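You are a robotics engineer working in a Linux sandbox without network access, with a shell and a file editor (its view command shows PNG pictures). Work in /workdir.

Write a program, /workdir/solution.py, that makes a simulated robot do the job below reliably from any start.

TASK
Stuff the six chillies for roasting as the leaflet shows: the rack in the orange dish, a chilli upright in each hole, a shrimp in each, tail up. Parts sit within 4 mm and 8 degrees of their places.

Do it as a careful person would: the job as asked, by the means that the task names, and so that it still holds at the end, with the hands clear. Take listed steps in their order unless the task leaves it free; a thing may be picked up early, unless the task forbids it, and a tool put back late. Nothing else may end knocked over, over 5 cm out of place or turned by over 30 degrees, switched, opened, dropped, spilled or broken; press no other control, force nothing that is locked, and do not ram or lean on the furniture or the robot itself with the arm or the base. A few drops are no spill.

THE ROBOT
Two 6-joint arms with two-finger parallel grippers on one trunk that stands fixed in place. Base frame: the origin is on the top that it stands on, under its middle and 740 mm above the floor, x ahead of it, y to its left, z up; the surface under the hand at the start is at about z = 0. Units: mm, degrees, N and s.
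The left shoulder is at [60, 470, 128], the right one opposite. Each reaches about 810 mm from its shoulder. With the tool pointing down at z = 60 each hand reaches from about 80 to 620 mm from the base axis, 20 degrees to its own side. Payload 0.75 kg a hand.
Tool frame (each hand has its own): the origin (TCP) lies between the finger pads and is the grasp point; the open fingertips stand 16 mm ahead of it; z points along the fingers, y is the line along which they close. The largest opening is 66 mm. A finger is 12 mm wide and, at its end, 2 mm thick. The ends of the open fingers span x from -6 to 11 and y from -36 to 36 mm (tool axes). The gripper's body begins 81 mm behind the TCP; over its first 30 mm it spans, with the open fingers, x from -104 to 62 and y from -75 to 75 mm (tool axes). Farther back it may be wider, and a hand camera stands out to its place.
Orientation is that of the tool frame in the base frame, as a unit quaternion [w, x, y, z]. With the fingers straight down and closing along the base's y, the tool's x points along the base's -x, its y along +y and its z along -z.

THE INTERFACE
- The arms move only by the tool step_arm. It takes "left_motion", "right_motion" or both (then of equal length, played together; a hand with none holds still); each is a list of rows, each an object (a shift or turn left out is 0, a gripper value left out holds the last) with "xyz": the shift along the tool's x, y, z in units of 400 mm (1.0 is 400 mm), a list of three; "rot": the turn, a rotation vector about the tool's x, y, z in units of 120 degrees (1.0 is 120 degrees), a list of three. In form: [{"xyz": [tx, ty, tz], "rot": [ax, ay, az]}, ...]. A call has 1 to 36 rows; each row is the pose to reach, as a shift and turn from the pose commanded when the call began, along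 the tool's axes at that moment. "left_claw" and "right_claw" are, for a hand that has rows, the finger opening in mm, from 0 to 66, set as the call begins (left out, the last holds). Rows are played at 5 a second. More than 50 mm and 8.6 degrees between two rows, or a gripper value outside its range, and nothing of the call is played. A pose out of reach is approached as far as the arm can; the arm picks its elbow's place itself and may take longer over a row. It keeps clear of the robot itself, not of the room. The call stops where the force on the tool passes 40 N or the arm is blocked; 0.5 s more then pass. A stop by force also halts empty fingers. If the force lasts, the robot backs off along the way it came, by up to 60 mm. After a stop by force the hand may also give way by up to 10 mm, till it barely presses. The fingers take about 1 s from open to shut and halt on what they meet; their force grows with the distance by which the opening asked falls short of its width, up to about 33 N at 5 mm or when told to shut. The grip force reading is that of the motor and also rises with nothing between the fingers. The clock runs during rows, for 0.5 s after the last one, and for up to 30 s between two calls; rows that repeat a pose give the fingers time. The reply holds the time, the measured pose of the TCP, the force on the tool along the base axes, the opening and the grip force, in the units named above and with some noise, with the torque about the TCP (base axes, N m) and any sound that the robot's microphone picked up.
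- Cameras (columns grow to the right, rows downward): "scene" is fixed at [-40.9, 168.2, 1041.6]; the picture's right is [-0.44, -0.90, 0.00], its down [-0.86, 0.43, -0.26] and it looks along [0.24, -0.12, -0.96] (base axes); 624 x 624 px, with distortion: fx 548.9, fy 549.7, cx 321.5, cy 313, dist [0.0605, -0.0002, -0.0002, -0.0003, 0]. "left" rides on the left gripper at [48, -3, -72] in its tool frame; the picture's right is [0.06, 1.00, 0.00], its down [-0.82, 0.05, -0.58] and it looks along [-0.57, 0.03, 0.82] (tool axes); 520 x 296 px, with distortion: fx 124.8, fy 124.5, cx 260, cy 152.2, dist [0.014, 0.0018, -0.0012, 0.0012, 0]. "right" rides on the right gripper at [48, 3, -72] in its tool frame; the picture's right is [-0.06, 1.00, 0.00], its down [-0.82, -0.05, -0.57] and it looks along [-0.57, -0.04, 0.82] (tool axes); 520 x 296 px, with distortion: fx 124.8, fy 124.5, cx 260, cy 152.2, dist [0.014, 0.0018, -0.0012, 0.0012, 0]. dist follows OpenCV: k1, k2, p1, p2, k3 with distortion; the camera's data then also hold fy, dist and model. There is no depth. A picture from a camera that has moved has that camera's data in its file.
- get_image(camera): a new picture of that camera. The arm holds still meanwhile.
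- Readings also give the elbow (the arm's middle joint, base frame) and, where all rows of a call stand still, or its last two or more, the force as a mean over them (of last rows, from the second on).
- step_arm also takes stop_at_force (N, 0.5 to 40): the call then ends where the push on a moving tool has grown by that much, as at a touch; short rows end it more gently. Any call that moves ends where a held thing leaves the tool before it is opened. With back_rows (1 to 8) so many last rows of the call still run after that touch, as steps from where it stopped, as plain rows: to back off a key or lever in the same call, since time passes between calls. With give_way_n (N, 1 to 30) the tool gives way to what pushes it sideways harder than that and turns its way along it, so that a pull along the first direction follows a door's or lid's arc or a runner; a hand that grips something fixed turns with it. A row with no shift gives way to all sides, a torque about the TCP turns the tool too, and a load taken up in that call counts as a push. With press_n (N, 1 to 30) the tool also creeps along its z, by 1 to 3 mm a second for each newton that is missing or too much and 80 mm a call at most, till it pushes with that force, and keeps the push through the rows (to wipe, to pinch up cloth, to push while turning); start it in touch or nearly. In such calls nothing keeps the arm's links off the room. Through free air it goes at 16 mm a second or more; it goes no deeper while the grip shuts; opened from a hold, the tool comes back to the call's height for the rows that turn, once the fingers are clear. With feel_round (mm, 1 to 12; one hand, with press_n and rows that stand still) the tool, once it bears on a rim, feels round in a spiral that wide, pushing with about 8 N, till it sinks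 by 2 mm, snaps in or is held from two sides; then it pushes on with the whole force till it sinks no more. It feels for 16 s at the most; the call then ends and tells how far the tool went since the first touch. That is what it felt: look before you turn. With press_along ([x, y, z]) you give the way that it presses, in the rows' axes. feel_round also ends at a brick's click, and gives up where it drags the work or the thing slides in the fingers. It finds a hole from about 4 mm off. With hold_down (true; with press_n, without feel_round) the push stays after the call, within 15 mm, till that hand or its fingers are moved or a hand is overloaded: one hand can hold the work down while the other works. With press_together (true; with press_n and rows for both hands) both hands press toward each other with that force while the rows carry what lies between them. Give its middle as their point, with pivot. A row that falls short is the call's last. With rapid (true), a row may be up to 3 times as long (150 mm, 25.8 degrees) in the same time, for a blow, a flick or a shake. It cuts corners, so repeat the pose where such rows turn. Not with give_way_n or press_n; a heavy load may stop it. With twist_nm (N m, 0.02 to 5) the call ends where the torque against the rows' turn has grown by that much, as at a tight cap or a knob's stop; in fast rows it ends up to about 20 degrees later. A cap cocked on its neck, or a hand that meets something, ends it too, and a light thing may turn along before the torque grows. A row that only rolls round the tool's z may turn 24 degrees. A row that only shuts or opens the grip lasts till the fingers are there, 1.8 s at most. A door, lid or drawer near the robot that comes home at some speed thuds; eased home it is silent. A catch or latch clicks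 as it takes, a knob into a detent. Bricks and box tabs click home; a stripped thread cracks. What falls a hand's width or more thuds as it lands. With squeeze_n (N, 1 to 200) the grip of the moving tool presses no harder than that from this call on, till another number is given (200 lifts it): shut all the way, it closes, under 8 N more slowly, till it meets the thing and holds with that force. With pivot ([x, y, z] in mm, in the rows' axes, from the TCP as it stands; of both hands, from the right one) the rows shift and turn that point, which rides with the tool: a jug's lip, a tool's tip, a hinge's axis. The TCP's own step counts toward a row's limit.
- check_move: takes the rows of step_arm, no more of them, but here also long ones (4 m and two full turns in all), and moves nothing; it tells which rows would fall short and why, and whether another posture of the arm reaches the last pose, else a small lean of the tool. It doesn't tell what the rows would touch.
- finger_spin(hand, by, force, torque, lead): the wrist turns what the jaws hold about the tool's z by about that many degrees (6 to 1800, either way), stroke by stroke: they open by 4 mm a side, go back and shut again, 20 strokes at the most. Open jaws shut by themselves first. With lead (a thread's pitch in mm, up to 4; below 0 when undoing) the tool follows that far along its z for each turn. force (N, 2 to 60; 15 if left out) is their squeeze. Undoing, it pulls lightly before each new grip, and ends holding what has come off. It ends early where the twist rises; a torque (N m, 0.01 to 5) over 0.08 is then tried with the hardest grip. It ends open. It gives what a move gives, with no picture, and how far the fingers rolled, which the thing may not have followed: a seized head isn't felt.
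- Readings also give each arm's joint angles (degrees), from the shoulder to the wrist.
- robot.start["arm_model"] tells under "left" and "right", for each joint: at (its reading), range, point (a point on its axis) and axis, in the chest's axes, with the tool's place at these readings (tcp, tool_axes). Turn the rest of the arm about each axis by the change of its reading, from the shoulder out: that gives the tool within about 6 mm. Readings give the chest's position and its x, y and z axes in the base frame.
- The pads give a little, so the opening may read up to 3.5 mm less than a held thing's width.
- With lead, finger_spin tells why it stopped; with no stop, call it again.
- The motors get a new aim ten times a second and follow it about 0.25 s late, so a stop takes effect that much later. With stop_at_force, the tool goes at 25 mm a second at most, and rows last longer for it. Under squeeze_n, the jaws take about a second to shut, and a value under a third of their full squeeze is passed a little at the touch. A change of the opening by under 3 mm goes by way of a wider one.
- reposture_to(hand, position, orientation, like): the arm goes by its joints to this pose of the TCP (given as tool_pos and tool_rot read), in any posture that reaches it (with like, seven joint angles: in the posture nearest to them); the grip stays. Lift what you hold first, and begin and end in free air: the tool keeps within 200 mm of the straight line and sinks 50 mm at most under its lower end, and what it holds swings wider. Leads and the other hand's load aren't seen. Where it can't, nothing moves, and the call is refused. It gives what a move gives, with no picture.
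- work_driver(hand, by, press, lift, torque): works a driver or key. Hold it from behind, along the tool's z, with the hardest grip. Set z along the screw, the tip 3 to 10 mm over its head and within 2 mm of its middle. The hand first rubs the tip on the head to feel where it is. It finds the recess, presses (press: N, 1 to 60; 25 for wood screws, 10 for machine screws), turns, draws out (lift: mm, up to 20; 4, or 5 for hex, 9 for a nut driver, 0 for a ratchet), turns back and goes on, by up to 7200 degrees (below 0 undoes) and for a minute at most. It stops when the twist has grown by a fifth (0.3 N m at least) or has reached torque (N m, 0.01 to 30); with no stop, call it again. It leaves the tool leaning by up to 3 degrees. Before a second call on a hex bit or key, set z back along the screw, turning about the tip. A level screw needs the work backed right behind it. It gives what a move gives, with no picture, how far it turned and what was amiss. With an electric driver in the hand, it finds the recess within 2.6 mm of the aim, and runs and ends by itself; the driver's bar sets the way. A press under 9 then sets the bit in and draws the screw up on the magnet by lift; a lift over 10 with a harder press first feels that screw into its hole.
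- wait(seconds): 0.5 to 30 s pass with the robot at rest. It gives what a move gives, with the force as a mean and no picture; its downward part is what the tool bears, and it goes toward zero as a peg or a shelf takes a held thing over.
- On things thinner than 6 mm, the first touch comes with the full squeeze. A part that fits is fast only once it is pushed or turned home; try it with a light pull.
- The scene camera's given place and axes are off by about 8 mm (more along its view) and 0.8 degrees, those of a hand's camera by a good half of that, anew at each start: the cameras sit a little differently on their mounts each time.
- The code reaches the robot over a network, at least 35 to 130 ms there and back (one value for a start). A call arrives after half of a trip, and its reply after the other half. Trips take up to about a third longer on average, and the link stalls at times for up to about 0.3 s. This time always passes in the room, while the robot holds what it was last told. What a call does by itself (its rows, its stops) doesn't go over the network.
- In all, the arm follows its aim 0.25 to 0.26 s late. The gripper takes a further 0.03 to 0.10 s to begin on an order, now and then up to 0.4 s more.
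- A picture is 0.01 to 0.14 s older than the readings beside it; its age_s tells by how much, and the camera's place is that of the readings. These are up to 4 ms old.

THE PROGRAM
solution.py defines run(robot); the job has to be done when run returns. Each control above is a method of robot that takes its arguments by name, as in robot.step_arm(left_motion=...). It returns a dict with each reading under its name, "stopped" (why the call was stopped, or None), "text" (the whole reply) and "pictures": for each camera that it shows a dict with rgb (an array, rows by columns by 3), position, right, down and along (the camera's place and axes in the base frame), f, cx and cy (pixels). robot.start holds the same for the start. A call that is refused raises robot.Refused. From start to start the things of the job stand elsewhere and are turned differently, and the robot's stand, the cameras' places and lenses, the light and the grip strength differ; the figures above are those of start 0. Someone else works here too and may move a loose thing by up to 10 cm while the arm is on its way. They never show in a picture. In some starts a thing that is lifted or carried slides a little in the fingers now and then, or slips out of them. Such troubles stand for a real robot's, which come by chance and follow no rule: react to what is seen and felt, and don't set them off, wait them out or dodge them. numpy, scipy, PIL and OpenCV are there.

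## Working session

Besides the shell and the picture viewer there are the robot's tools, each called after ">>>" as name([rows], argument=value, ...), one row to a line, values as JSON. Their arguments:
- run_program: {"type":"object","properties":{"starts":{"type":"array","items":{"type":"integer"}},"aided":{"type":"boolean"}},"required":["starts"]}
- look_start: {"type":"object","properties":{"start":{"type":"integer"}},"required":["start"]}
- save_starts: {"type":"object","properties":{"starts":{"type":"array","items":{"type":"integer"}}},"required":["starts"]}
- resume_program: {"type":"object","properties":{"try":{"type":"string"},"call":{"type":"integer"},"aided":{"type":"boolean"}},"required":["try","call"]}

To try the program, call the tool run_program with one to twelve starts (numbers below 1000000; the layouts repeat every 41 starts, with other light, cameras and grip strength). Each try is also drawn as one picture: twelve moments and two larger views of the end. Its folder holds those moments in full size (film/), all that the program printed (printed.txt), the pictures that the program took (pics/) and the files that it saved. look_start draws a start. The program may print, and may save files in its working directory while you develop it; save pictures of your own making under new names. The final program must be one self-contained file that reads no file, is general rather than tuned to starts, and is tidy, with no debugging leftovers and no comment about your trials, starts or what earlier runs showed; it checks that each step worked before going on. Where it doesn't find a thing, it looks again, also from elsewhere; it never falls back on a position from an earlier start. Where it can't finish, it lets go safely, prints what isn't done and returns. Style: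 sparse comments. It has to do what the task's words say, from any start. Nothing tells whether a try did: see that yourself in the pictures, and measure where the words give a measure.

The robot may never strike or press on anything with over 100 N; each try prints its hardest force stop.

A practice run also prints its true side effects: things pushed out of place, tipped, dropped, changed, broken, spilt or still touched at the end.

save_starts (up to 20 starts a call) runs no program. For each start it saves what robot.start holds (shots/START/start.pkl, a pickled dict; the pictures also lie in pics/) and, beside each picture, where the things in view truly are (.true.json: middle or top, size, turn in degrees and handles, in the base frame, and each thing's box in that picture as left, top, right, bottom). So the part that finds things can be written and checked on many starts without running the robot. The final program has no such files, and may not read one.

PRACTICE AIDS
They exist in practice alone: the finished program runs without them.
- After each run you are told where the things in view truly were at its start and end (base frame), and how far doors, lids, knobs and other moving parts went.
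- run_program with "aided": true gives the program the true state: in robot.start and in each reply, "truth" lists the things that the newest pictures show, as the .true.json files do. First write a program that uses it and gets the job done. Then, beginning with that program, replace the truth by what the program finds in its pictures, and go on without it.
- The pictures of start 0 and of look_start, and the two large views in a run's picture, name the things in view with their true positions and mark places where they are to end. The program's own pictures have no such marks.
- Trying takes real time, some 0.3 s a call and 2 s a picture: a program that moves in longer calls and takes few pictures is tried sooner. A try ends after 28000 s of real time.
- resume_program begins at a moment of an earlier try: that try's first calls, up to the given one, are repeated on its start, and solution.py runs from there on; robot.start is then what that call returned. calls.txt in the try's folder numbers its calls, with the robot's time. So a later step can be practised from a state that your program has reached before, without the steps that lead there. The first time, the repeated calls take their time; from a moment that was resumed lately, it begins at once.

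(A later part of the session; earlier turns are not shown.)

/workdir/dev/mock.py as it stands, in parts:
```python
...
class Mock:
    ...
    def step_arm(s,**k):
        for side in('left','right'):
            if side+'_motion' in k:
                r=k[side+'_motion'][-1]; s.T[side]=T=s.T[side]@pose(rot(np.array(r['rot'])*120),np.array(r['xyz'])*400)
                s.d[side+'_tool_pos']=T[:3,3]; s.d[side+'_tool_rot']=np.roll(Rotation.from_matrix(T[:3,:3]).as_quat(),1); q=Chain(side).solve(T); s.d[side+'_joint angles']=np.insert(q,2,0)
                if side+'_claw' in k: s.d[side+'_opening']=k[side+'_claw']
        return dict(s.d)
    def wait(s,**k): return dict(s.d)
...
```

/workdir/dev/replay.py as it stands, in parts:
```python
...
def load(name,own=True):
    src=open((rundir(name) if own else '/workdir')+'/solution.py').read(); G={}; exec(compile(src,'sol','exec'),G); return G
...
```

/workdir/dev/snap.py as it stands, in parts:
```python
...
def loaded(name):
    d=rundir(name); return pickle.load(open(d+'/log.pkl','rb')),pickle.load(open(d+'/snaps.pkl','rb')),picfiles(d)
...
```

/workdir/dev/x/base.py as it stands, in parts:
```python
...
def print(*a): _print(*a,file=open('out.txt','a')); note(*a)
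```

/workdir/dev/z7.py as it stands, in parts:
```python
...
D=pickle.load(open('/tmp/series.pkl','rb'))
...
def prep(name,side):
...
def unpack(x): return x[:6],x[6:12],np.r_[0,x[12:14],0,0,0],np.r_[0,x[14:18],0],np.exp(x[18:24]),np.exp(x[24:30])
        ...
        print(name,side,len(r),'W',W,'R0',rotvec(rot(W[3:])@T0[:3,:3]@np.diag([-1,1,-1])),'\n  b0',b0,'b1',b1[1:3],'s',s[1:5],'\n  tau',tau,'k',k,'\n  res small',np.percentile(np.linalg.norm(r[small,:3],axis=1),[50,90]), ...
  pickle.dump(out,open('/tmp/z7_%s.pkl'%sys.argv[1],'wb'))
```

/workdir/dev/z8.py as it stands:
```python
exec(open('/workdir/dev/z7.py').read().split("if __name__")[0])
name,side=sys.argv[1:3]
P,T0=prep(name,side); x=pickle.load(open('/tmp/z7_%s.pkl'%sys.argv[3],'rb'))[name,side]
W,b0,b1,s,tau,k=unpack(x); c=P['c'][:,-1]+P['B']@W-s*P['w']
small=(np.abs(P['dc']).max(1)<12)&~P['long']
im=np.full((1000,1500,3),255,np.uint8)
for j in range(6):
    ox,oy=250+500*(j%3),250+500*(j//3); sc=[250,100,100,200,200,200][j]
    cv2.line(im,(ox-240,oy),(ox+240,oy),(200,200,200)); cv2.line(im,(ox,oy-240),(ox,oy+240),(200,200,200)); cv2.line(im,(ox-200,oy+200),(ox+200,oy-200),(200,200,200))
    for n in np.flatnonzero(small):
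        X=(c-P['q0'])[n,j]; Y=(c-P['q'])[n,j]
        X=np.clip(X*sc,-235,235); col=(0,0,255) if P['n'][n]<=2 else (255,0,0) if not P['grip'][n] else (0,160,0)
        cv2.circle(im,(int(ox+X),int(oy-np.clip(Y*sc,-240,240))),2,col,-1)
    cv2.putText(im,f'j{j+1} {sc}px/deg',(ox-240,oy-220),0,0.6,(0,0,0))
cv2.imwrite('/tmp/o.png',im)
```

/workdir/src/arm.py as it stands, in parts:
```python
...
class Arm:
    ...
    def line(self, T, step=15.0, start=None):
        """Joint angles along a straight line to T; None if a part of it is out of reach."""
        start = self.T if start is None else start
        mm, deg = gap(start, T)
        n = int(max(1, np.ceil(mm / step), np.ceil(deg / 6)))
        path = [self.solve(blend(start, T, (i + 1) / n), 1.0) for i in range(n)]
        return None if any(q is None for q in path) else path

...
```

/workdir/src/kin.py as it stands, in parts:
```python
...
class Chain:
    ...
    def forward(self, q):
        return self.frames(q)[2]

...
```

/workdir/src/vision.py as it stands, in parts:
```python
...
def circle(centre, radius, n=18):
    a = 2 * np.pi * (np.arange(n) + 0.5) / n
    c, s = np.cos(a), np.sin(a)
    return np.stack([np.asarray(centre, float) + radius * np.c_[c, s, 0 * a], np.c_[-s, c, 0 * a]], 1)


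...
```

View /tmp/o.png

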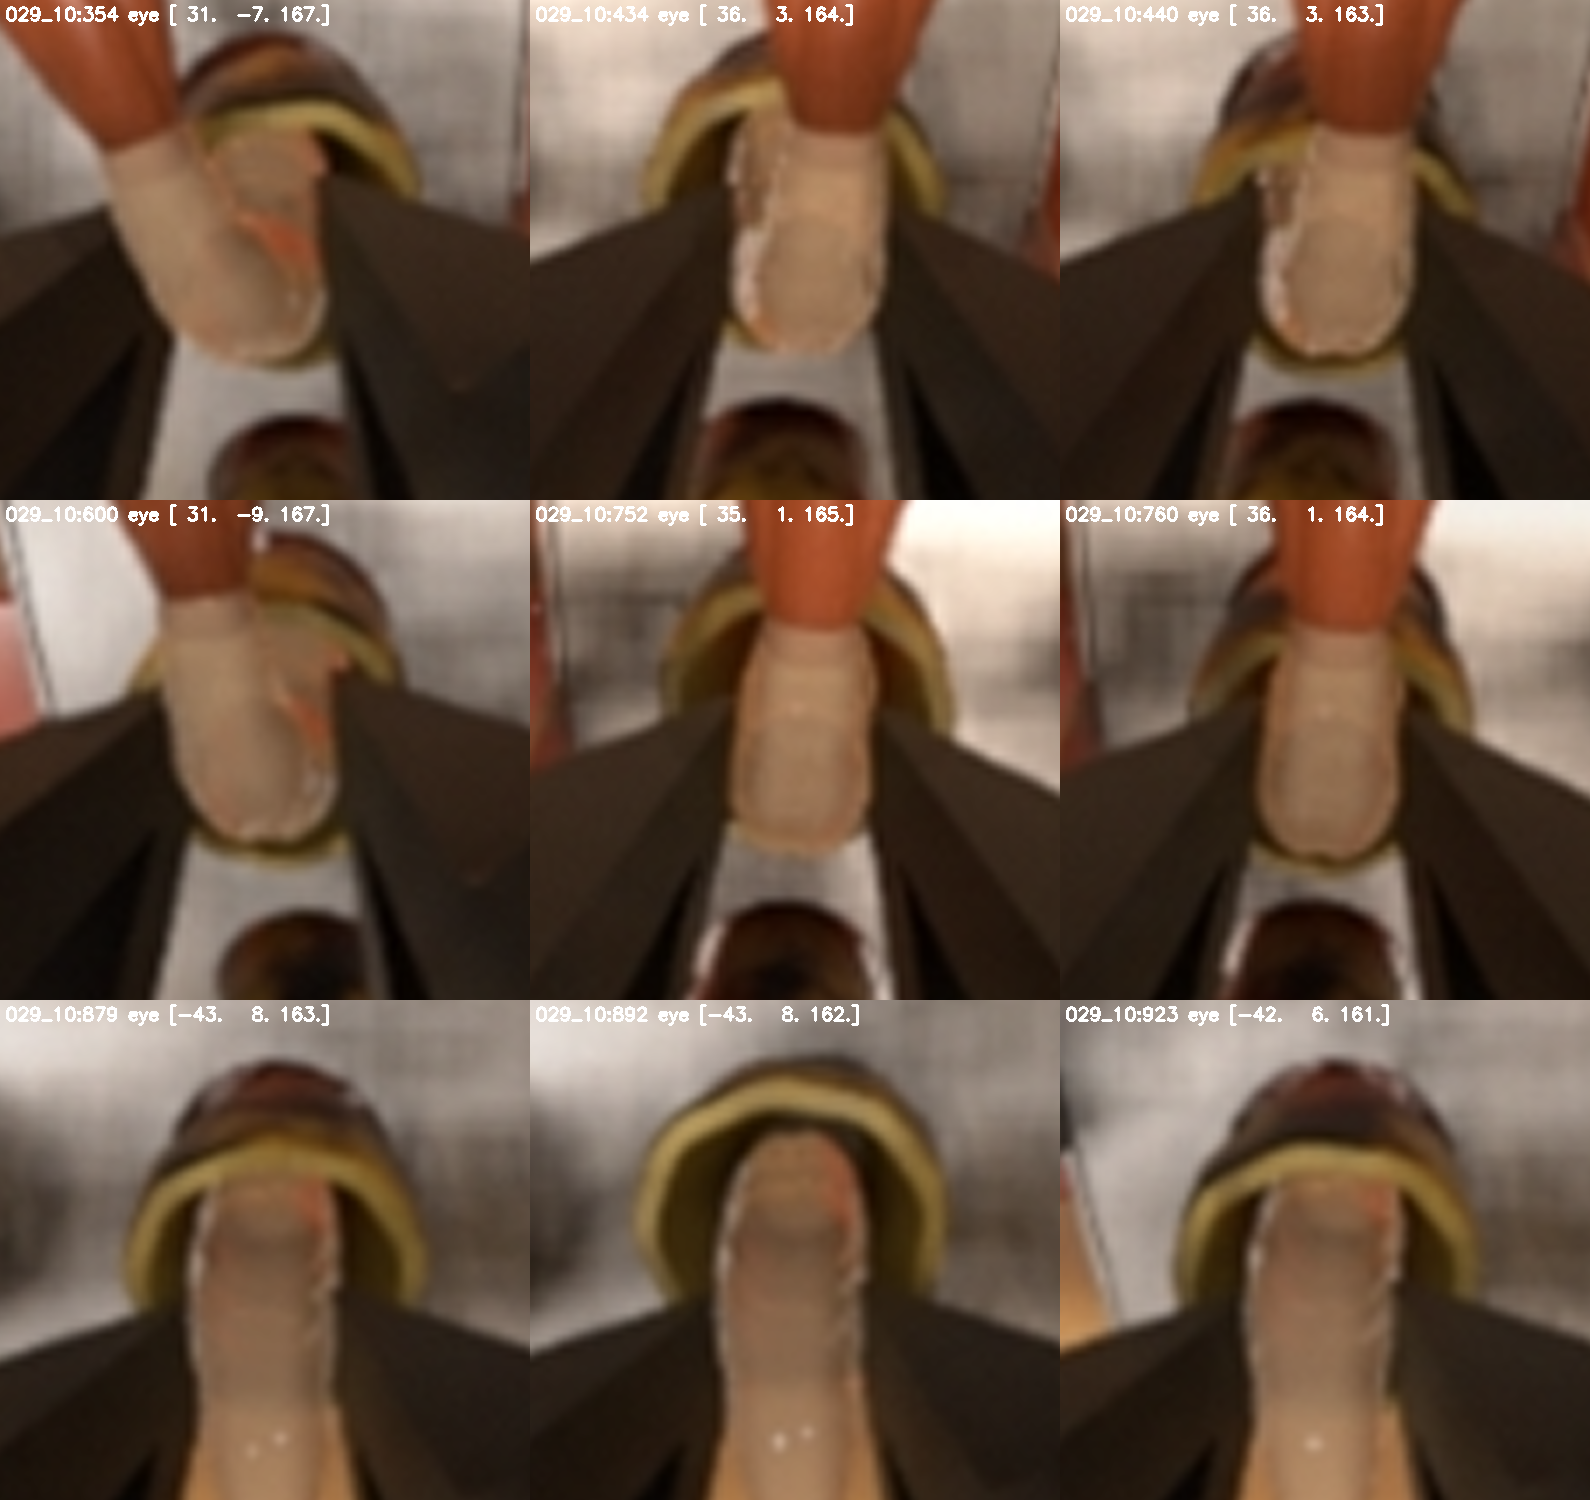

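```bash
cd /workdir; export OMP_NUM_THREADS=1; sed -i '1s/.*/__name__="x"; exec(open("\/workdir\/dev\/z7.py").read())/' dev/z8.py; python3 dev/z8.py 027_6 left 027_6
```

```text
(no output)
```

View /tmp/o.png

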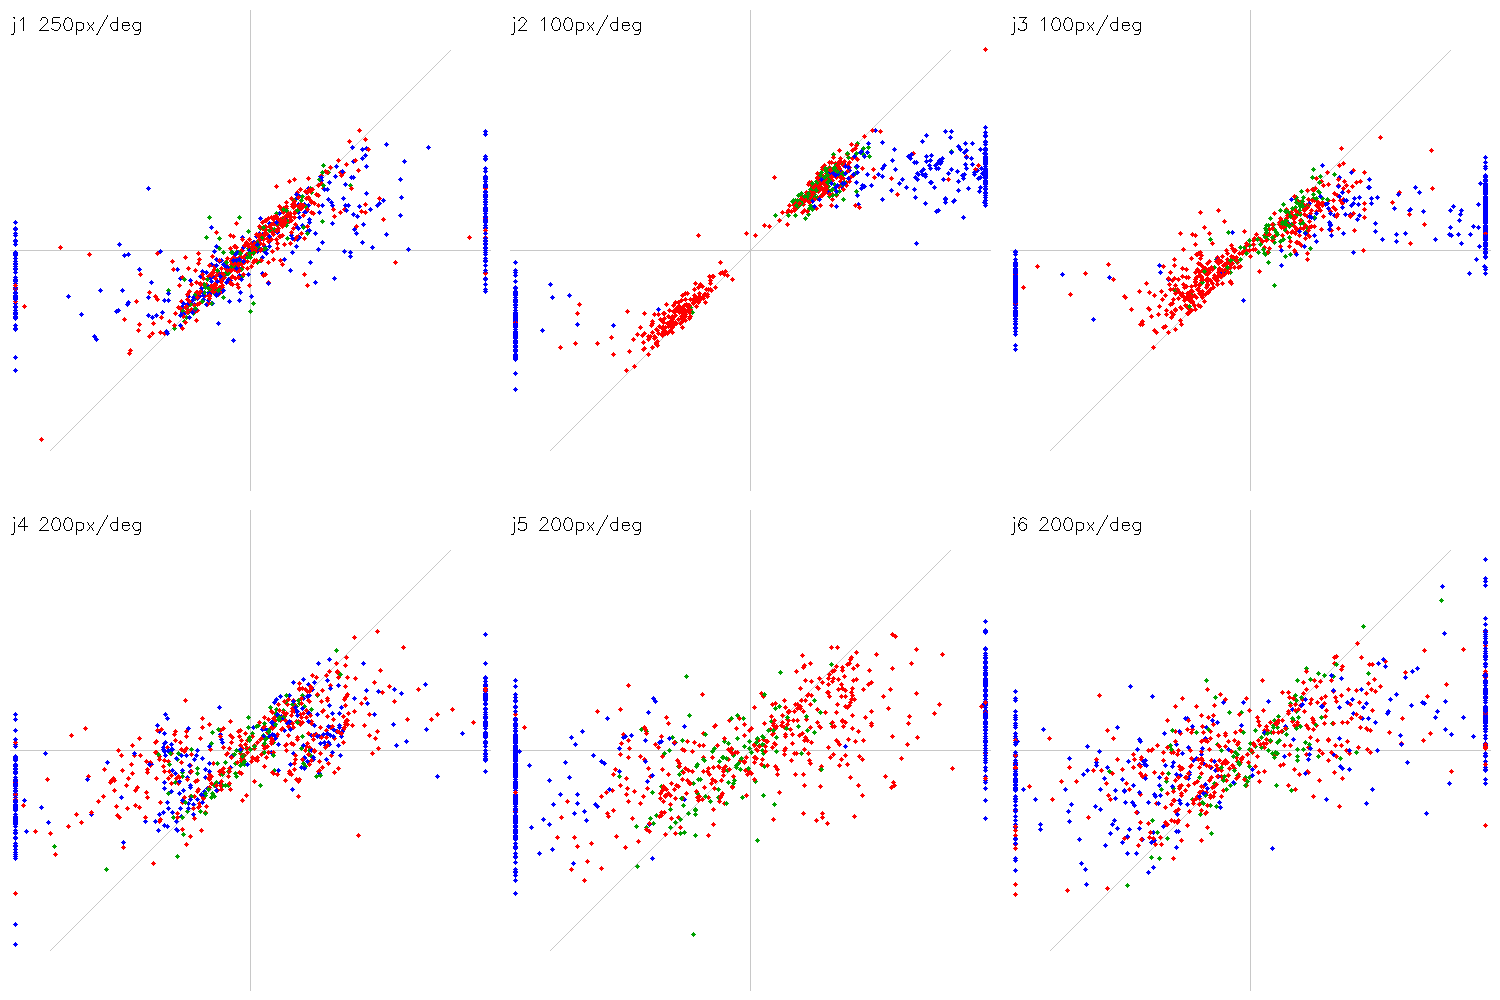

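```bash
cd /workdir; export OMP_NUM_THREADS=1; cat > dev/z9.py <<'E'
__name__="x"; exec(open("/workdir/dev/z7.py").read())
name,side=sys.argv[1:3]
P,T0=prep(name,side); x=pickle.load(open('/tmp/z7_%s.pkl'%sys.argv[3],'rb'))[name,side]
W,b0,b1,s,tau,k=unpack(x); c=P['c'][:,-1]+P['B']@W-s*P['w']
dq=P['q']-P['q0']; lag=c-P['q']; band=b0+b1*np.abs(P['w'])
im=np.full((1200,1600,3),255,np.uint8)
for j in range(6):
    oy=100+200*j; cv2.line(im,(0,oy),(1600,oy),(200,200,200)); lo,hi=np.percentile(P['q'][:,j],[10,90])
    for n in np.flatnonzero(np.abs(dq[:,j])>0.5):
        sg=np.sign(dq[n,j]); y=int(oy-150*(lag[n,j]-sg*band[n,j])); col=(0,0,255) if sg>0 else (255,0,0)
        cv2.circle(im,(int(n/len(dq)*780),y),2,col,-1)
        if lo<P['q'][n,j]<hi: cv2.circle(im,(int(810+(P['q'][n,j]-lo)/(hi-lo)*780),y),2,col,-1)
    cv2.putText(im,f'j{j+1} {lo:.0f}..{hi:.0f}',(810,oy-70),0,0.6,(0,0,0))
cv2.imwrite('/tmp/o.png',im)
E
python3 dev/z9.py 027_6 left 027_6
```

```text
(no output)
```

View /tmp/o.png

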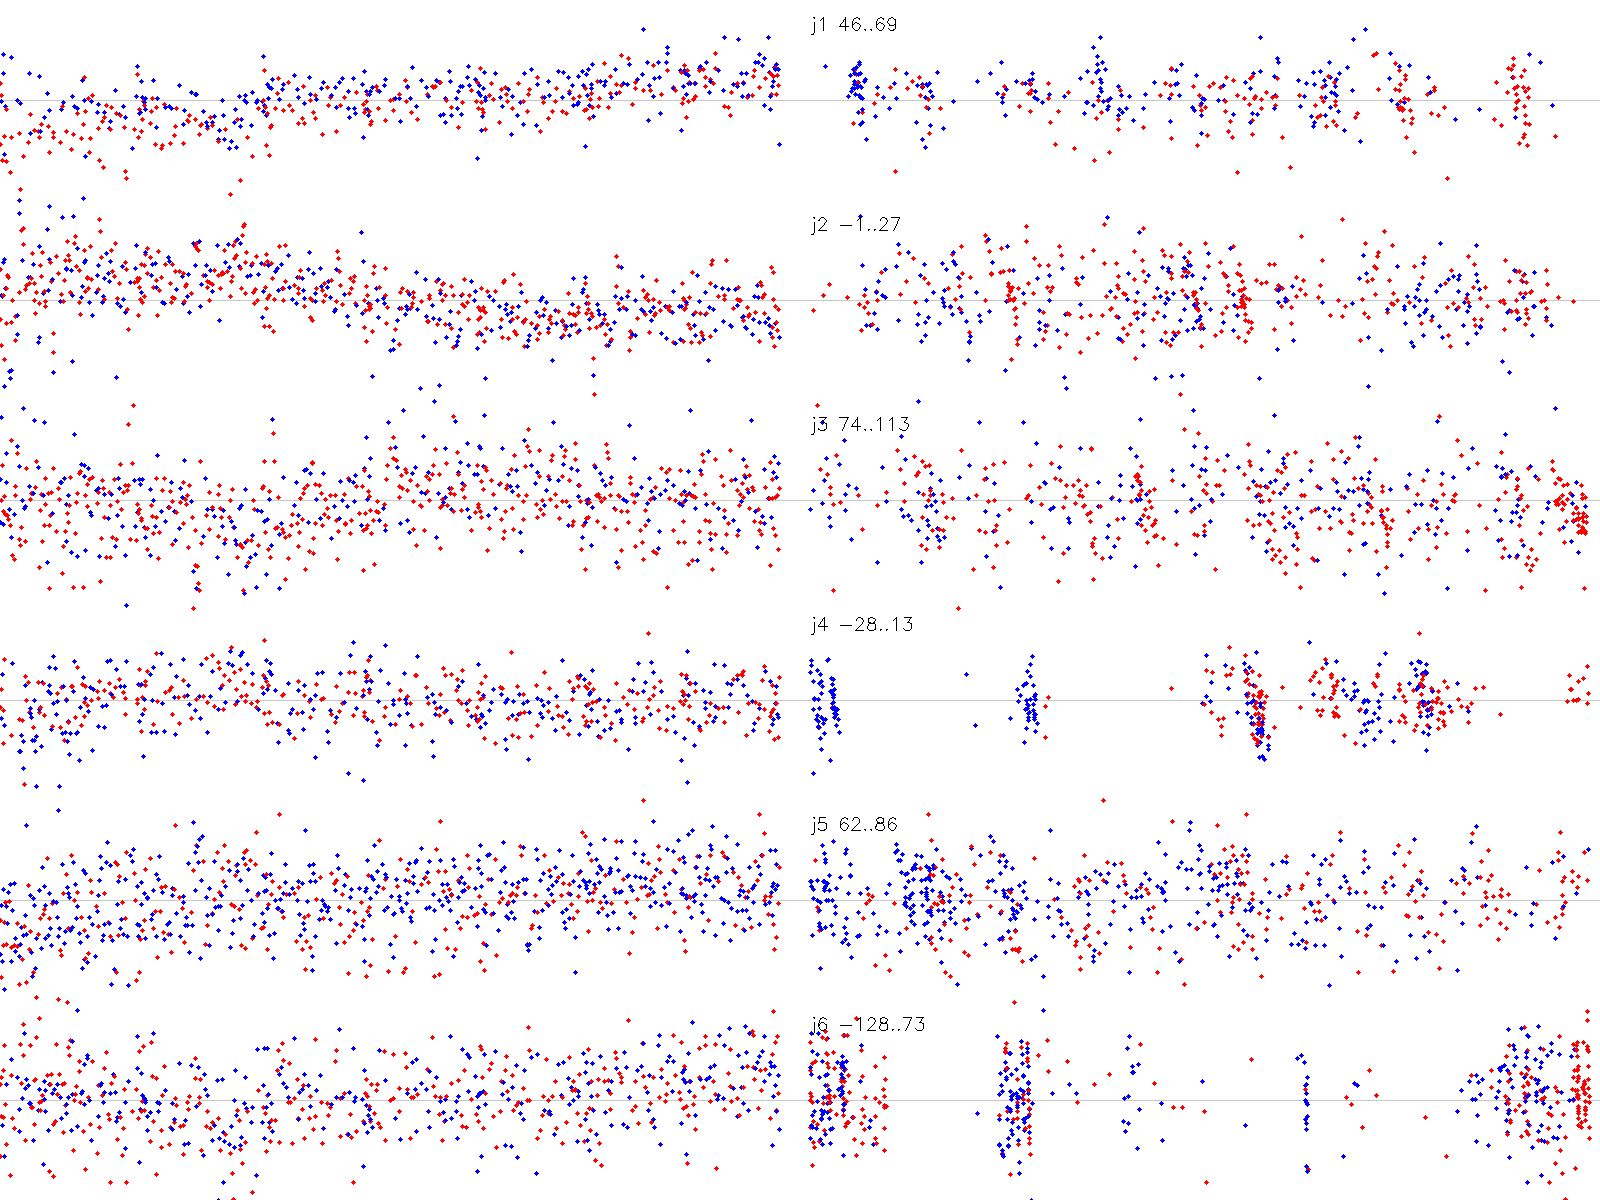

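```bash
cd /workdir; export OMP_NUM_THREADS=1; cat > dev/za.py <<'E'
__name__="x"; exec(open("/workdir/dev/z7.py").read())
im=np.full((1200,1600,3),255,np.uint8)
for name,side,f in (('027_6','left','027_6'),('027_13','left','027_6')):
  P,T0=prep(name,side); x=pickle.load(open('/tmp/z7_%s.pkl'%f,'rb'))[name,side]
  W,b0,b1,s,tau,k=unpack(x); c=P['c'][:,-1]+P['B']@W-s*P['w']
  dq=P['q']-P['q0']; lag=c-P['q']; band=b0+b1*np.abs(P['w'])
  R=D[name]; v=[]
  for i in P['i']:
    d=np.diff(R[i]['cs'],axis=0); mv=np.flatnonzero(np.abs(d).max(1)>1e-3); v.append(d[mv[-1]] if len(mv) else np.zeros(6))
  v=np.array(v)
  for j in range(6):
    oy=200+400*(j//2); ox=800*(j%2); cv2.line(im,(ox,oy),(ox+780,oy),(200,200,200))
    for t in(0.1,0.3,1,3,10): X=int(ox+(np.log10(t)+1.3)*320); cv2.line(im,(X,oy-150),(X,oy+150),(220,220,220)); cv2.putText(im,str(t),(X,oy+170),0,0.5,(0,0,0))
    ok=(np.abs(dq[:,j])>0.6)&(v[:,j]*dq[:,j]>0)&(np.abs(v[:,j])>0.05); sg=np.sign(dq[:,j]); r=lag[:,j]-sg*band[:,j]
    drift=ndimage.gaussian_filter1d(r*ok,25)/ndimage.gaussian_filter1d(ok*1.0,25)
    for n in np.flatnonzero(ok):
        y=(r[n]-drift[n])*sg[n]+(band[n,j] if j not in(1,) else 0)
        cv2.circle(im,(int(ox+(np.log10(abs(v[n,j]))+1.3)*320),int(oy-250*y)),2,(0,0,255) if sg[n]>0 else (255,0,0),-1)
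    cv2.putText(im,f'j{j+1} 250px/deg',(ox+10,oy-170),0,0.6,(0,0,0))
cv2.imwrite('/tmp/o.png',im)
E
python3 dev/za.py
```

```text
(no output)
```

View /tmp/o.png

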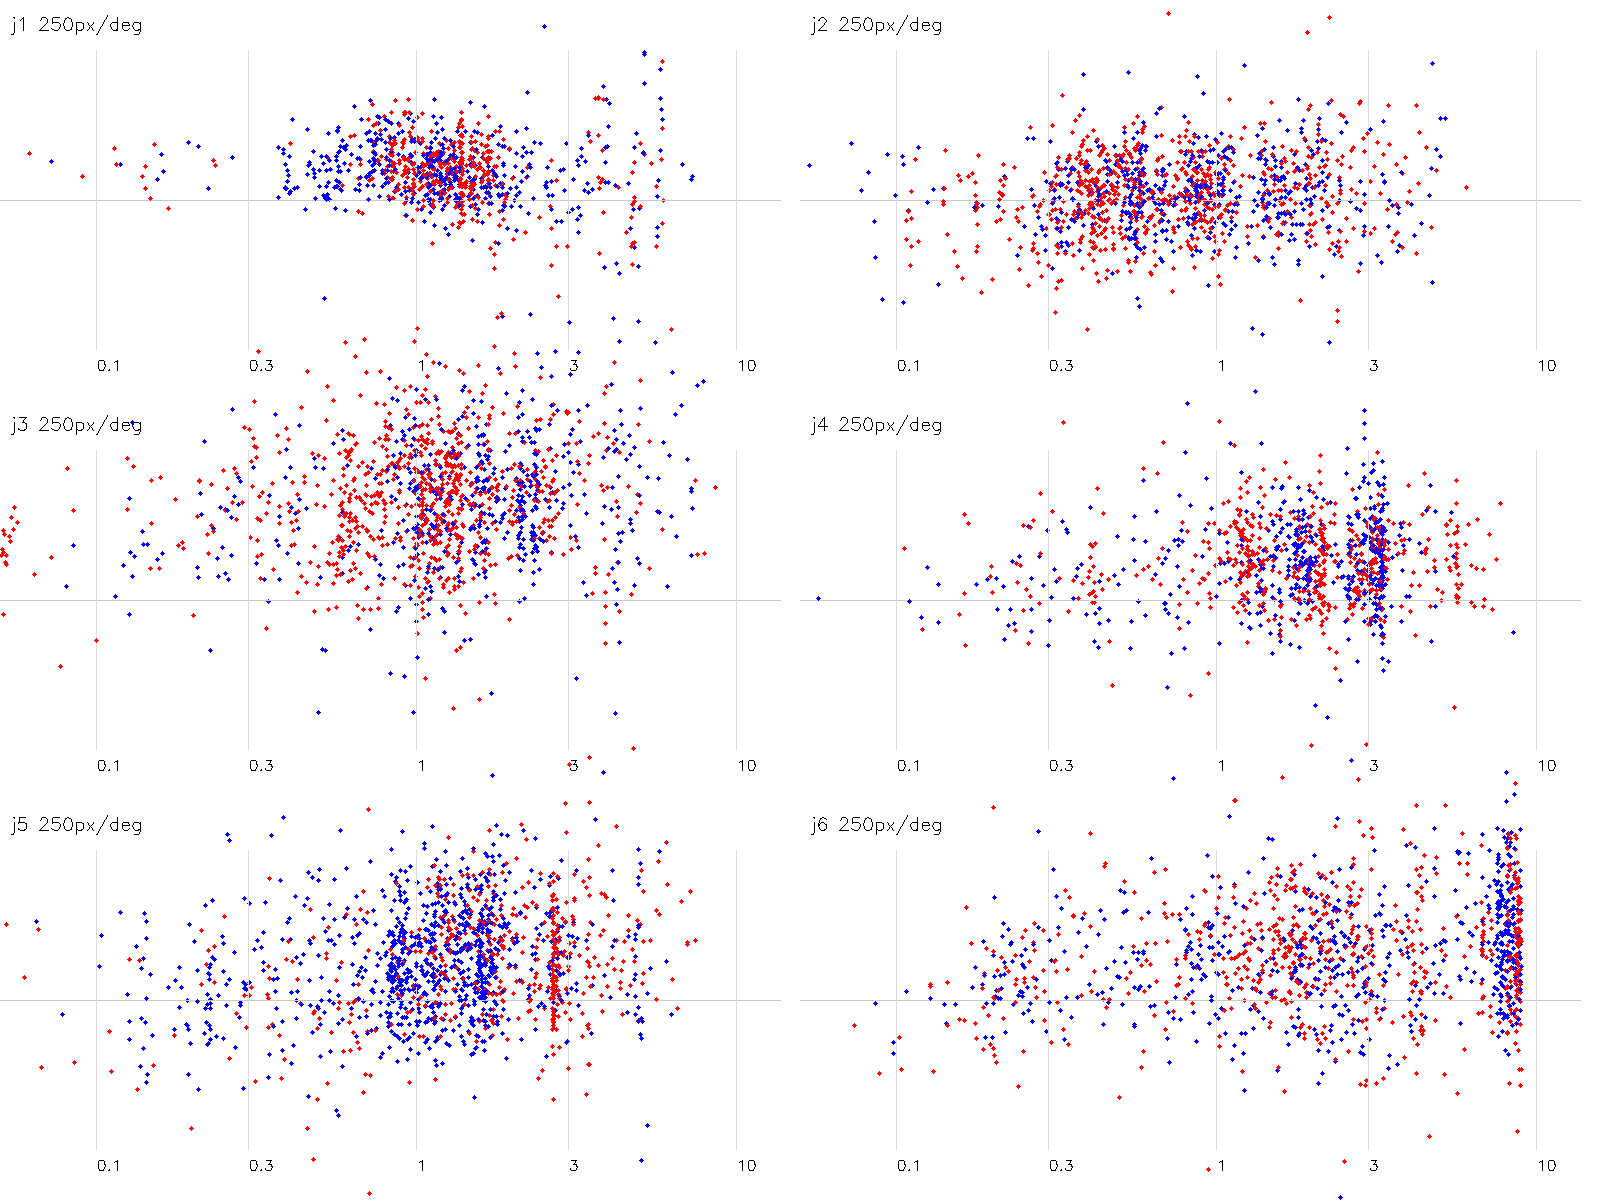

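```bash
cd /workdir; export OMP_NUM_THREADS=1; cat > dev/zb.py <<'E'
__name__="x"; exec(open("/workdir/dev/z7.py").read())
for name,side,f in (('027_6','left','027_6'),('027_13','left','027_6'),('029_4','left','029_10')):
  P,T0=prep(name,side); x=pickle.load(open('/tmp/z7_%s.pkl'%f,'rb'))[name,side]; L=loaded(name)[0]
  W,b0,b1,s,tau,k=unpack(x); c=P['c'][:,-1]+P['B']@W-s*P['w']
  Q=np.array([np.delete(L[i][2][side+'_joint angles'],2) for i in P['i']])
  print(name,'q-Q',(P['q']-Q).mean(0),(P['q']-Q).std(0))
  dq=P['q']-P['q0']; lag=c-P['q']; band=b0+b1*np.abs(P['w'])
  for j in range(6):
    ok=(np.abs(dq[:,j])>0.6); sg=np.sign(dq[:,j]); r=lag[:,j]-sg*band[:,j]
    r=r-ndimage.gaussian_filter1d(r*ok,25)/ndimage.gaussian_filter1d(ok*1.0,25)
    f=np.linspace(0.02,5,5000); o=[]
    for X,y in((P['q'][ok,j],r[ok]),(P['q'][ok,j],r[ok]*sg[ok]),(c[ok,j],r[ok]),(P['q'][ok,j],1+0*r[ok])):
        A=np.abs(np.exp(2j*np.pi*f[:,None]*X)@y)/np.sqrt((y*y).sum()); A[f<0.5]*=y.std()>0; k=A.argmax(); o.append(f'{1/f[k]:.3f}:{A[k]:.1f}')
    print('  j',j+1,ok.sum(),'sd %.2f'%r[ok].std(),*o, 'autocorr %.2f'%np.corrcoef(r[ok][1:],r[ok][:-1])[0,1])
E
python3 dev/zb.py
```

```text
027_6 q-Q [ 0.00 -0.08  0.10 -0.00 -0.01  0.05] [ 0.04  0.05  0.06  0.07  0.07  0.07]
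  j 1 508 sd 0.13 0.706:4.1 1.235:3.7 2.698:3.1 1.713:4.5 autocorr -0.06
  j 2 674 sd 0.22 1.733:3.0 0.488:2.7 0.545:2.7 1.999:4.5 autocorr 0.06
  j 3 691 sd 0.23 2.361:3.0 0.375:3.0 0.961:3.0 0.958:3.0 autocorr 0.06
  j 4 542 sd 0.15 1.799:3.9 2.827:3.3 2.534:3.9 1.999:4.0 autocorr -0.00
  j 5 755 sd 0.21 1.926:3.2 0.206:2.9 11.662:2.7 1.138:3.4 autocorr 0.04
  j 6 630 sd 0.21 1.470:3.9 1.418:3.2 0.671:3.2 1.485:4.4 autocorr -0.05
027_13 q-Q [ 0.00 -0.09  0.11 -0.02 -0.03  0.05] [ 0.04  0.05  0.08  0.07  0.08  0.07]
  j 1 510 sd 0.15 6.825:2.9 50.000:3.9 7.431:3.2 1.223:3.6 autocorr -0.16
  j 2 655 sd 0.24 2.390:2.9 0.663:2.5 0.489:2.5 0.397:2.8 autocorr 0.07
  j 3 759 sd 0.35 0.306:2.9 17.284:3.1 0.463:2.8 0.371:2.4 autocorr 0.07
  j 4 555 sd 0.24 2.276:3.0 7.016:3.1 0.804:3.6 1.578:4.3 autocorr 0.16
  j 5 797 sd 0.25 2.250:2.6 21.786:3.5 0.677:2.9 1.736:3.2 autocorr -0.03
  j 6 691 sd 0.35 41.693:3.4 3.509:2.8 43.500:3.5 1.554:3.6 autocorr 0.41
029_4 q-Q [-0.00 -0.08  0.08  0.02  0.01  0.03] [ 0.04  0.05  0.08  0.07  0.08  0.07]
  j 1 229 sd 0.18 1.838:2.8 0.582:2.5 0.232:2.5 1.616:2.6 autocorr 0.11
  j 2 290 sd 0.20 3.773:2.7 1.654:2.3 0.334:2.6 0.747:2.6 autocorr -0.03
  j 3 353 sd 0.34 3.097:2.7 0.400:2.7 2.478:3.6 0.342:2.9 autocorr -0.02
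  j 4 266 sd 0.19 0.978:3.3 3.186:3.1 3.050:3.3 1.537:3.0 autocorr 0.12
  j 5 376 sd 0.26 4.234:3.0 0.480:2.7 0.298:2.8 0.446:2.8 autocorr -0.08
  j 6 327 sd 0.21 1.470:3.0 0.346:2.8 1.532:2.8 0.222:2.9 autocorr -0.02
```

```bash
cd /workdir; export OMP_NUM_THREADS=1; cat > dev/zc.py <<'E'
__name__="x"; exec(open("/workdir/dev/z7.py").read())
for name,side,f in (('027_6','left','027_6'),('027_13','left','027_6')):
  P,T0=prep(name,side); x=pickle.load(open('/tmp/z7_%s.pkl'%f,'rb'))[name,side]; L=loaded(name)[0]
  W,b0,b1,s,tau,k=unpack(x); c=P['c'][:,-1]+P['B']@W-s*P['w']
  dq=P['q']-P['q0']; lag=c-P['q']; band=b0+b1*np.abs(P['w'])
  R=D[name]; v=[]
  for i in P['i']:
    d=np.diff(R[i]['cs'],axis=0); mv=np.flatnonzero(np.abs(d).max(1)>1e-3); v.append(d[mv[-1]] if len(mv) else np.zeros(6))
  v=np.array(v); sg=np.sign(dq); ok=(np.abs(dq)>0.6)&(v*dq>0); r=lag-sg*band
  r=r-ndimage.gaussian_filter1d(r*ok,25,axis=0)/ndimage.gaussian_filter1d(ok*1.0,25,axis=0)
  a=ok.all(1)&(np.abs(r).max(1)<0.7); print(a.sum(),r[a].std(0)); print(np.corrcoef(r[a].T))
  X=np.einsum('nij,nj->ni',P['J'][a],r[a]); print('cart',X.std(0))
  ch=Chain(side); Rt=np.array([ch.forward(q)[:3,:3] for q in P['q'][a]])
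  print('tool',np.einsum('nji,nj->ni',Rt,X[:,:3]).std(0),np.einsum('nji,nj->ni',Rt,X[:,3:]).std(0))
  rows=np.array([np.r_[L[i][1][side+'_motion'][-1]['xyz'],L[i][1][side+'_motion'][-1]['rot']] for i in P['i'][a]])
  Y=np.c_[np.einsum('nji,nj->ni',Rt,X[:,:3]),np.einsum('nji,nj->ni',Rt,X[:,3:])]
  f=np.linspace(20,1200,12000)
  for j in range(6):
    A=np.abs(np.exp(2j*np.pi*f[:,None]*rows[:,j])@Y[:,j])/np.sqrt((Y[:,j]**2).sum()); print('%.1f:%.1f'%(f[A.argmax()],A.max()),end=' ')
  print()
E
python3 dev/zc.py
```

```text
388 [ 0.13  0.14  0.18  0.14  0.18  0.20]
[[ 1.00 -0.01  0.06 -0.44  0.05  0.54]
 [-0.01  1.00 -0.71  0.05  0.43  0.03]
 [ 0.06 -0.71  1.00 -0.03 -0.75  0.02]
 [-0.44  0.05 -0.03  1.00  0.05 -0.57]
 [ 0.05  0.43 -0.75  0.05  1.00  0.01]
 [ 0.54  0.03  0.02 -0.57  0.01  1.00]]
cart [ 0.74  0.58  0.67  0.14  0.14  0.15]
tool [ 0.66  0.67  0.66] [ 0.14  0.13  0.16]
1026.7:2.5 595.0:2.7 92.0:3.0 403.7:3.0 100.1:2.8 43.9:4.5 
375 [ 0.13  0.15  0.23  0.16  0.20  0.22]
[[ 1.00 -0.04  0.07 -0.42 -0.00  0.44]
 [-0.04  1.00 -0.80 -0.01  0.67 -0.01]
 [ 0.07 -0.80  1.00 -0.02 -0.83 -0.02]
 [-0.42 -0.01 -0.02  1.00  0.03 -0.65]
 [-0.00  0.67 -0.83  0.03  1.00  0.00]
 [ 0.44 -0.01 -0.02 -0.65  0.00  1.00]]
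cart [ 0.87  0.58  0.71  0.15  0.14  0.18]
tool [ 0.81  0.68  0.69] [ 0.14  0.15  0.18]
800.5:3.3 20.6:2.8 66.6:3.2 525.6:2.6 395.2:2.6 54.4:3.3 
```

```bash
cd /workdir; export OMP_NUM_THREADS=1; cat > dev/zd.py <<'E'
__name__="x"; exec(open("/workdir/dev/z7.py").read())
for name,side,f in (('027_6','left','027_6'),('027_13','left','027_6')):
  P,T0=prep(name,side); x=pickle.load(open('/tmp/z7_%s.pkl'%f,'rb'))[name,side]; L=loaded(name)[0]
  W,b0,b1,s,tau,k=unpack(x); c=P['c'][:,-1]+P['B']@W-s*P['w']
  dq=P['q']-P['q0']; lag=c-P['q']; band=b0+b1*np.abs(P['w'])
  X=np.einsum('nij,nj->ni',P['J'],dq); z=np.abs(P['dc']).max(1)<1e-3
  for n in (2,4,7):
    m=z&(P['n']==n); print('still',n,m.sum(),'mean',X[m].mean(0),'sd',X[m].std(0),'frac<0.25mm %.2f'%np.mean(np.linalg.norm(X[m,:3],axis=1)<0.25))
  R=D[name]; v=[]
  for i in P['i']:
    d=np.diff(R[i]['cs'],axis=0); mv=np.flatnonzero(np.abs(d).max(1)>1e-3); v.append(d[mv[-1]] if len(mv) else np.zeros(6))
  v=np.array(v); sg=np.sign(dq); ok=(np.abs(dq)>0.6)&(v*dq>0); r=lag-sg*band
  r=r-ndimage.gaussian_filter1d(r*ok,25,axis=0)/ndimage.gaussian_filter1d(ok*1.0,25,axis=0)
  a=ok.all(1)&(np.abs(r).max(1)<0.7); ch=Chain(side)
  aim=np.array([ch.forward(q) for q in (P['q']+sg*band+s*P['w'])[a]]); E=np.einsum('nij,nj->ni',P['J'][a],r[a])
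  f=np.linspace(0.1,2,4000)
  for j in range(3):
    A=np.abs(np.exp(2j*np.pi*f[:,None]*aim[:,j,3]).sum(1))/np.sqrt(len(aim)); print('%.2f:%.1f'%(1/f[A.argmax()],A.max()),end=' ')
  print()
  size=np.array([np.linalg.norm(L[i][1][side+'_motion'][-1]['xyz'])*400 for i in P['i'][a]])
  for lo,hi in((0,30),(30,80),(80,150),(150,900)):
    m=(size>=lo)&(size<hi); print(lo,hi,m.sum(),E[m].std(0))
  Z=E/E.std(0); print('kurt',(Z**4).mean(0))
  I=P['i'][a]; 
  for g in (1,2,3,4):
    m=np.flatnonzero(np.diff(I)==g); print('gap',g,len(m),(Z[m]*Z[m+1]).mean(0) if len(m) else '')
E
python3 dev/zd.py 2>&1 | grep -v Warn
```

```text
still 2 117 mean [-0.04 -0.13  0.49 -0.05  0.03 -0.03] sd [ 0.47  0.44  0.80  0.14  0.16  0.16] frac<0.25mm 0.20
still 4 58 mean [-0.09  0.15 -0.84  0.06  0.06 -0.02] sd [ 0.28  0.47  1.21  0.22  0.14  0.15] frac<0.25mm 0.22
still 7 58 mean [-0.12  0.18 -0.94  0.10  0.05  0.00] sd [ 0.46  0.55  1.08  0.17  0.18  0.20] frac<0.25mm 0.02
8.64:3.1 9.50:8.3 6.57:5.0 
0 30 301 [ 0.62  0.54  0.56  0.14  0.13  0.16]
30 80 35 [ 0.87  0.51  0.60  0.13  0.14  0.13]
80 150 15 [ 0.70  0.64  0.82  0.14  0.11  0.13]
150 900 37 [ 1.26  0.85  1.10  0.14  0.19  0.16]
kurt [ 4.94  3.32  5.81  3.15  4.78  2.84]
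gap 1 50 [-0.02  0.14  0.04  0.18 -0.02  0.04]
gap 2 140 [ 0.06  0.14  0.19 -0.03  0.20 -0.05]
gap 3 18 [ 0.57 -0.11  0.20 -0.02  0.12 -0.00]
gap 4 56 [ 0.26  0.05  0.31  0.26  0.20  0.41]
still 2 123 mean [-0.03 -0.11  0.37 -0.02  0.02 -0.02] sd [ 0.53  0.45  0.93  0.16  0.16  0.17] frac<0.25mm 0.07
still 4 61 mean [-0.22  0.17 -0.28  0.07  0.00 -0.03] sd [ 0.81  0.40  0.57  0.16  0.12  0.20] frac<0.25mm 0.13
still 7 62 mean [-0.00  0.09 -0.85  0.03  0.02  0.03] sd [ 0.71  0.79  1.47  0.24  0.18  0.17] frac<0.25mm 0.00
5.34:3.0 1.67:2.8 9.25:4.4 
0 30 267 [ 0.78  0.49  0.62  0.15  0.14  0.18]
30 80 52 [ 0.75  0.58  0.73  0.12  0.15  0.17]
80 150 15 [ 0.66  0.58  0.50  0.10  0.11  0.16]
150 900 41 [ 1.35  0.94  0.98  0.18  0.14  0.19]
kurt [ 4.22  3.76  3.04  3.35  2.71  2.68]
gap 1 26 [-0.06  0.04 -0.05 -0.16 -0.35 -0.25]
gap 2 136 [-0.15 -0.04  0.07 -0.03 -0.04 -0.02]
gap 3 28 [-0.13 -0.00  0.17  0.16  0.22  0.08]
gap 4 43 [ 0.24 -0.13 -0.09 -0.05 -0.16 -0.15]
```

```bash
cd /workdir; cp solution.py /tmp/sol_dev.py; cat > solution.py <<'E'
import numpy as np
np.set_printoptions(precision=2,suppress=True,linewidth=200)
def run(robot):
    def go(rows,**k):
        r=robot.step_arm(left_motion=rows,**k); return np.r_[r['left_tool_pos'],np.array(r['left_tool_rot'])[[0,1,3]]*114.6]
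    def mv(d,n=2,rest=1): return [{'xyz':(np.array(d)*min(i+1,n)/n/400).tolist()} for i in range(n+rest)]
    def rep(name,X):
        X=np.array(X); print(name,'mean',X.mean(0),'sd',X.std(0),'step',np.diff(X,axis=0).std(0)/1.41); print('   x',X[:,0]-X[:,0].mean())
    go(mv([0,0,60],4))
    rep('empty',[go([{},{}]) for _ in range(12)])
    rep('zeros',[go([{'xyz':[0,0,0],'rot':[0,0,0]}]*2) for _ in range(12)])
    rep('tiny',[go([{'xyz':[1e-16,0,0],'rot':[0,1e-16,0]}]*2) for _ in range(12)])
    rep('tiny8',[go([{'xyz':[1e-16,0,0],'rot':[0,1e-16,0]}]*8) for _ in range(12)])
    rep('wait',[np.r_[robot.wait(seconds=1)['left_tool_pos']] for _ in range(6)])
    d=np.array([14,12,-10])
    for name,n,rest,k in (('n2r0',2,0,{}),('n2r1',2,1,{}),('n2r6',2,6,{}),('n10r1',10,1,{}),('stop',2,1,dict(stop_at_force=35)),('pivot',2,1,dict(pivot=[0,0,10]))):
        X=[]
        for _ in range(14):
            go(mv(-d)); X.append(go(mv(d,n,rest),**k))
        rep(name,X)
E
```

```text
(no output)
```

>>> run_program(starts=[4], aided=true)

```text
start 4: the program ran to its end; ended at 314 s after 223 calls; force stops 0; side effects: none; picture: runs/030_start4/film.png
truly, at the start (base frame, mm): roasting dish middle [262.0, 23.0, 13.0], turned -102.0 degrees; chilli rack middle [429.0, 18.0, 35.0], turned -88.0 degrees; hollow chilli middle [207.0, 366.0, 21.0], turned -129.0 degrees; whole shrimp middle [253.0, -266.0, 16.0], turned -163.0 degrees; hollow chilli middle [243.0, 255.0, 21.0], turned -143.0 degrees; whole shrimp middle [271.0, -380.0, 16.0], turned -177.0 degrees; hollow chilli middle [277.0, 388.0, 21.0], turned -146.0 degrees; whole shrimp middle [327.0, -255.0, 16.0], turned 180.0 degrees; hollow chilli middle [313.0, 278.0, 21.0], turned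 -132.0 degrees; whole shrimp middle [344.0, -369.0, 16.0], turned -166.0 degrees; hollow chilli middle [347.0, 411.0, 21.0], turned -130.0 degrees; whole shrimp middle [400.0, -244.0, 16.0], turned -164.0 degrees; hollow chilli middle [383.0, 301.0, 21.0], turned -141.0 degrees; whole shrimp middle [417.0, -358.0, 16.0], turned -175.0 degrees; shrimp board middle [335.0, -312.0, 4.0], turned -81.0 degrees; chilli board middle [295.0, 333.0, 4.0], turned -72.0 degrees
truly, at the end (base frame, mm): roasting dish middle [262.0, 23.0, 13.0], turned -102.0 degrees; chilli rack middle [429.0, 18.0, 35.0], turned -88.0 degrees; hollow chilli middle [207.0, 366.0, 21.0], turned -129.0 degrees; whole shrimp middle [253.0, -266.0, 16.0], turned -163.0 degrees; hollow chilli middle [243.0, 255.0, 21.0], turned -143.0 degrees; whole shrimp middle [271.0, -380.0, 16.0], turned -177.0 degrees; hollow chilli middle [277.0, 388.0, 21.0], turned -146.0 degrees; whole shrimp middle [327.0, -255.0, 16.0], turned 180.0 degrees; hollow chilli middle [313.0, 278.0, 21.0], turned -132.0 degrees; whole shrimp middle [344.0, -369.0, 16.0], turned -166.0 degrees; hollow chilli middle [347.0, 411.0, 21.0], turned -130.0 degrees; whole shrimp middle [400.0, -244.0, 16.0], turned -164.0 degrees; hollow chilli middle [383.0, 301.0, 21.0], turned -141.0 degrees; whole shrimp middle [417.0, -358.0, 16.0], turned -175.0 degrees; chilli board middle [295.0, 333.0, 4.0], turned -72.0 degrees; shrimp board middle [335.0, -312.0, 4.0], turned -81.0 degrees
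empty mean [326.71 132.5  155.91  -0.22   0.36   0.39] sd [0.23 0.09 0.58 0.03 0.04 0.06] step [0.1  0.06 0.11 0.02 0.02 0.02]
   x [ 0.09  0.29  0.19  0.19  0.19  0.09  0.09  0.09 -0.31 -0.31 -0.31 -0.31]
zeros mean [326.39 132.75 154.39  -0.34   0.34   0.54] sd [0.03 0.06 0.42 0.   0.   0.05] step [0.02 0.03 0.05 0.   0.   0.02]
   x [ 0.01  0.01  0.01  0.01  0.01  0.01  0.01  0.01  0.01  0.01  0.01 -0.09]
tiny mean [326.45 132.65 153.55  -0.34   0.34   0.67] sd [0.09 0.09 0.13 0.   0.   0.04] step [0.04 0.04 0.05 0.   0.   0.02]
   x [-0.15 -0.15 -0.15  0.05  0.05  0.05  0.05  0.05  0.05  0.05  0.05  0.05]
tiny8 mean [326.58 132.77 152.9   -0.35   0.41   0.74] sd [0.04 0.07 0.19 0.03 0.06 0.06] step [0.02 0.04 0.04 0.03 0.02 0.02]
   x [-0.08 -0.08  0.02  0.02  0.02  0.02  0.02  0.02  0.02  0.02  0.02  0.02]
wait mean [326.5  132.75 152.5 ] sd [0.1  0.05 0.1 ] step [0.06 0.03 0.06]
   x [ 0.1  0.1  0.1 -0.1 -0.1 -0.1]
n2r0 mean [328.76 132.24 144.94  -0.79   0.44   1.32] sd [0.65 0.52 0.32 0.03 0.04 0.07] step [0.57 0.5  0.28 0.03 0.05 0.08]
   x [ 0.94  0.64  0.24  1.64 -0.66 -0.26 -0.56 -0.56 -0.66 -0.06 -0.26 -0.46 -0.06  0.04]
n2r1 mean [328.18 132.11 145.01  -0.82   0.43   1.32] sd [0.63 0.53 0.35 0.06 0.05 0.07] step [0.78 0.51 0.4  0.06 0.04 0.09]
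   x [-0.08  1.22 -0.98  0.22 -0.18 -0.48 -0.48  0.22  0.52  0.62 -1.18  0.62  0.02 -0.08]
n2r6 mean [328.13 132.47 144.84  -0.83   0.44   1.34] sd [0.85 0.76 0.7  0.09 0.04 0.09] step [0.64 0.65 0.51 0.08 0.05 0.08]
   x [-0.83 -0.63 -1.03 -0.03 -0.03  1.37  1.07 -0.63 -1.13 -0.13  0.37 -0.63  0.77  1.47]
n10r1 mean [328.13 132.2  144.88  -0.8    0.43   1.33] sd [0.62 0.53 0.35 0.09 0.05 0.08] step [0.7  0.55 0.43 0.09 0.05 0.09]
   x [ 0.57 -0.63 -0.83  0.37 -0.03 -0.33 -1.23  0.87 -0.13  0.27  0.37 -0.63  0.77  0.57]
stop mean [328.16 132.31 144.72  -0.81   0.42   1.33] sd [0.66 0.42 0.44 0.07 0.05 0.08] step [0.74 0.48 0.51 0.07 0.06 0.09]
   x [ 0.94 -1.06 -0.46 -0.26 -0.16 -1.16  0.74 -0.06 -0.06  0.24  0.94 -0.66  0.44  0.54]
pivot mean [328.1  132.29 144.53  -0.82   0.43   1.36] sd [0.71 0.63 0.44 0.09 0.05 0.1 ] step [0.6  0.57 0.54 0.08 0.06 0.07]
   x [-0.9 -0.8 -0.1  1.2  0.6  0.  -0.5 -0.9 -0.1 -0.6  0.9 -0.4  0.7  0.9]
```

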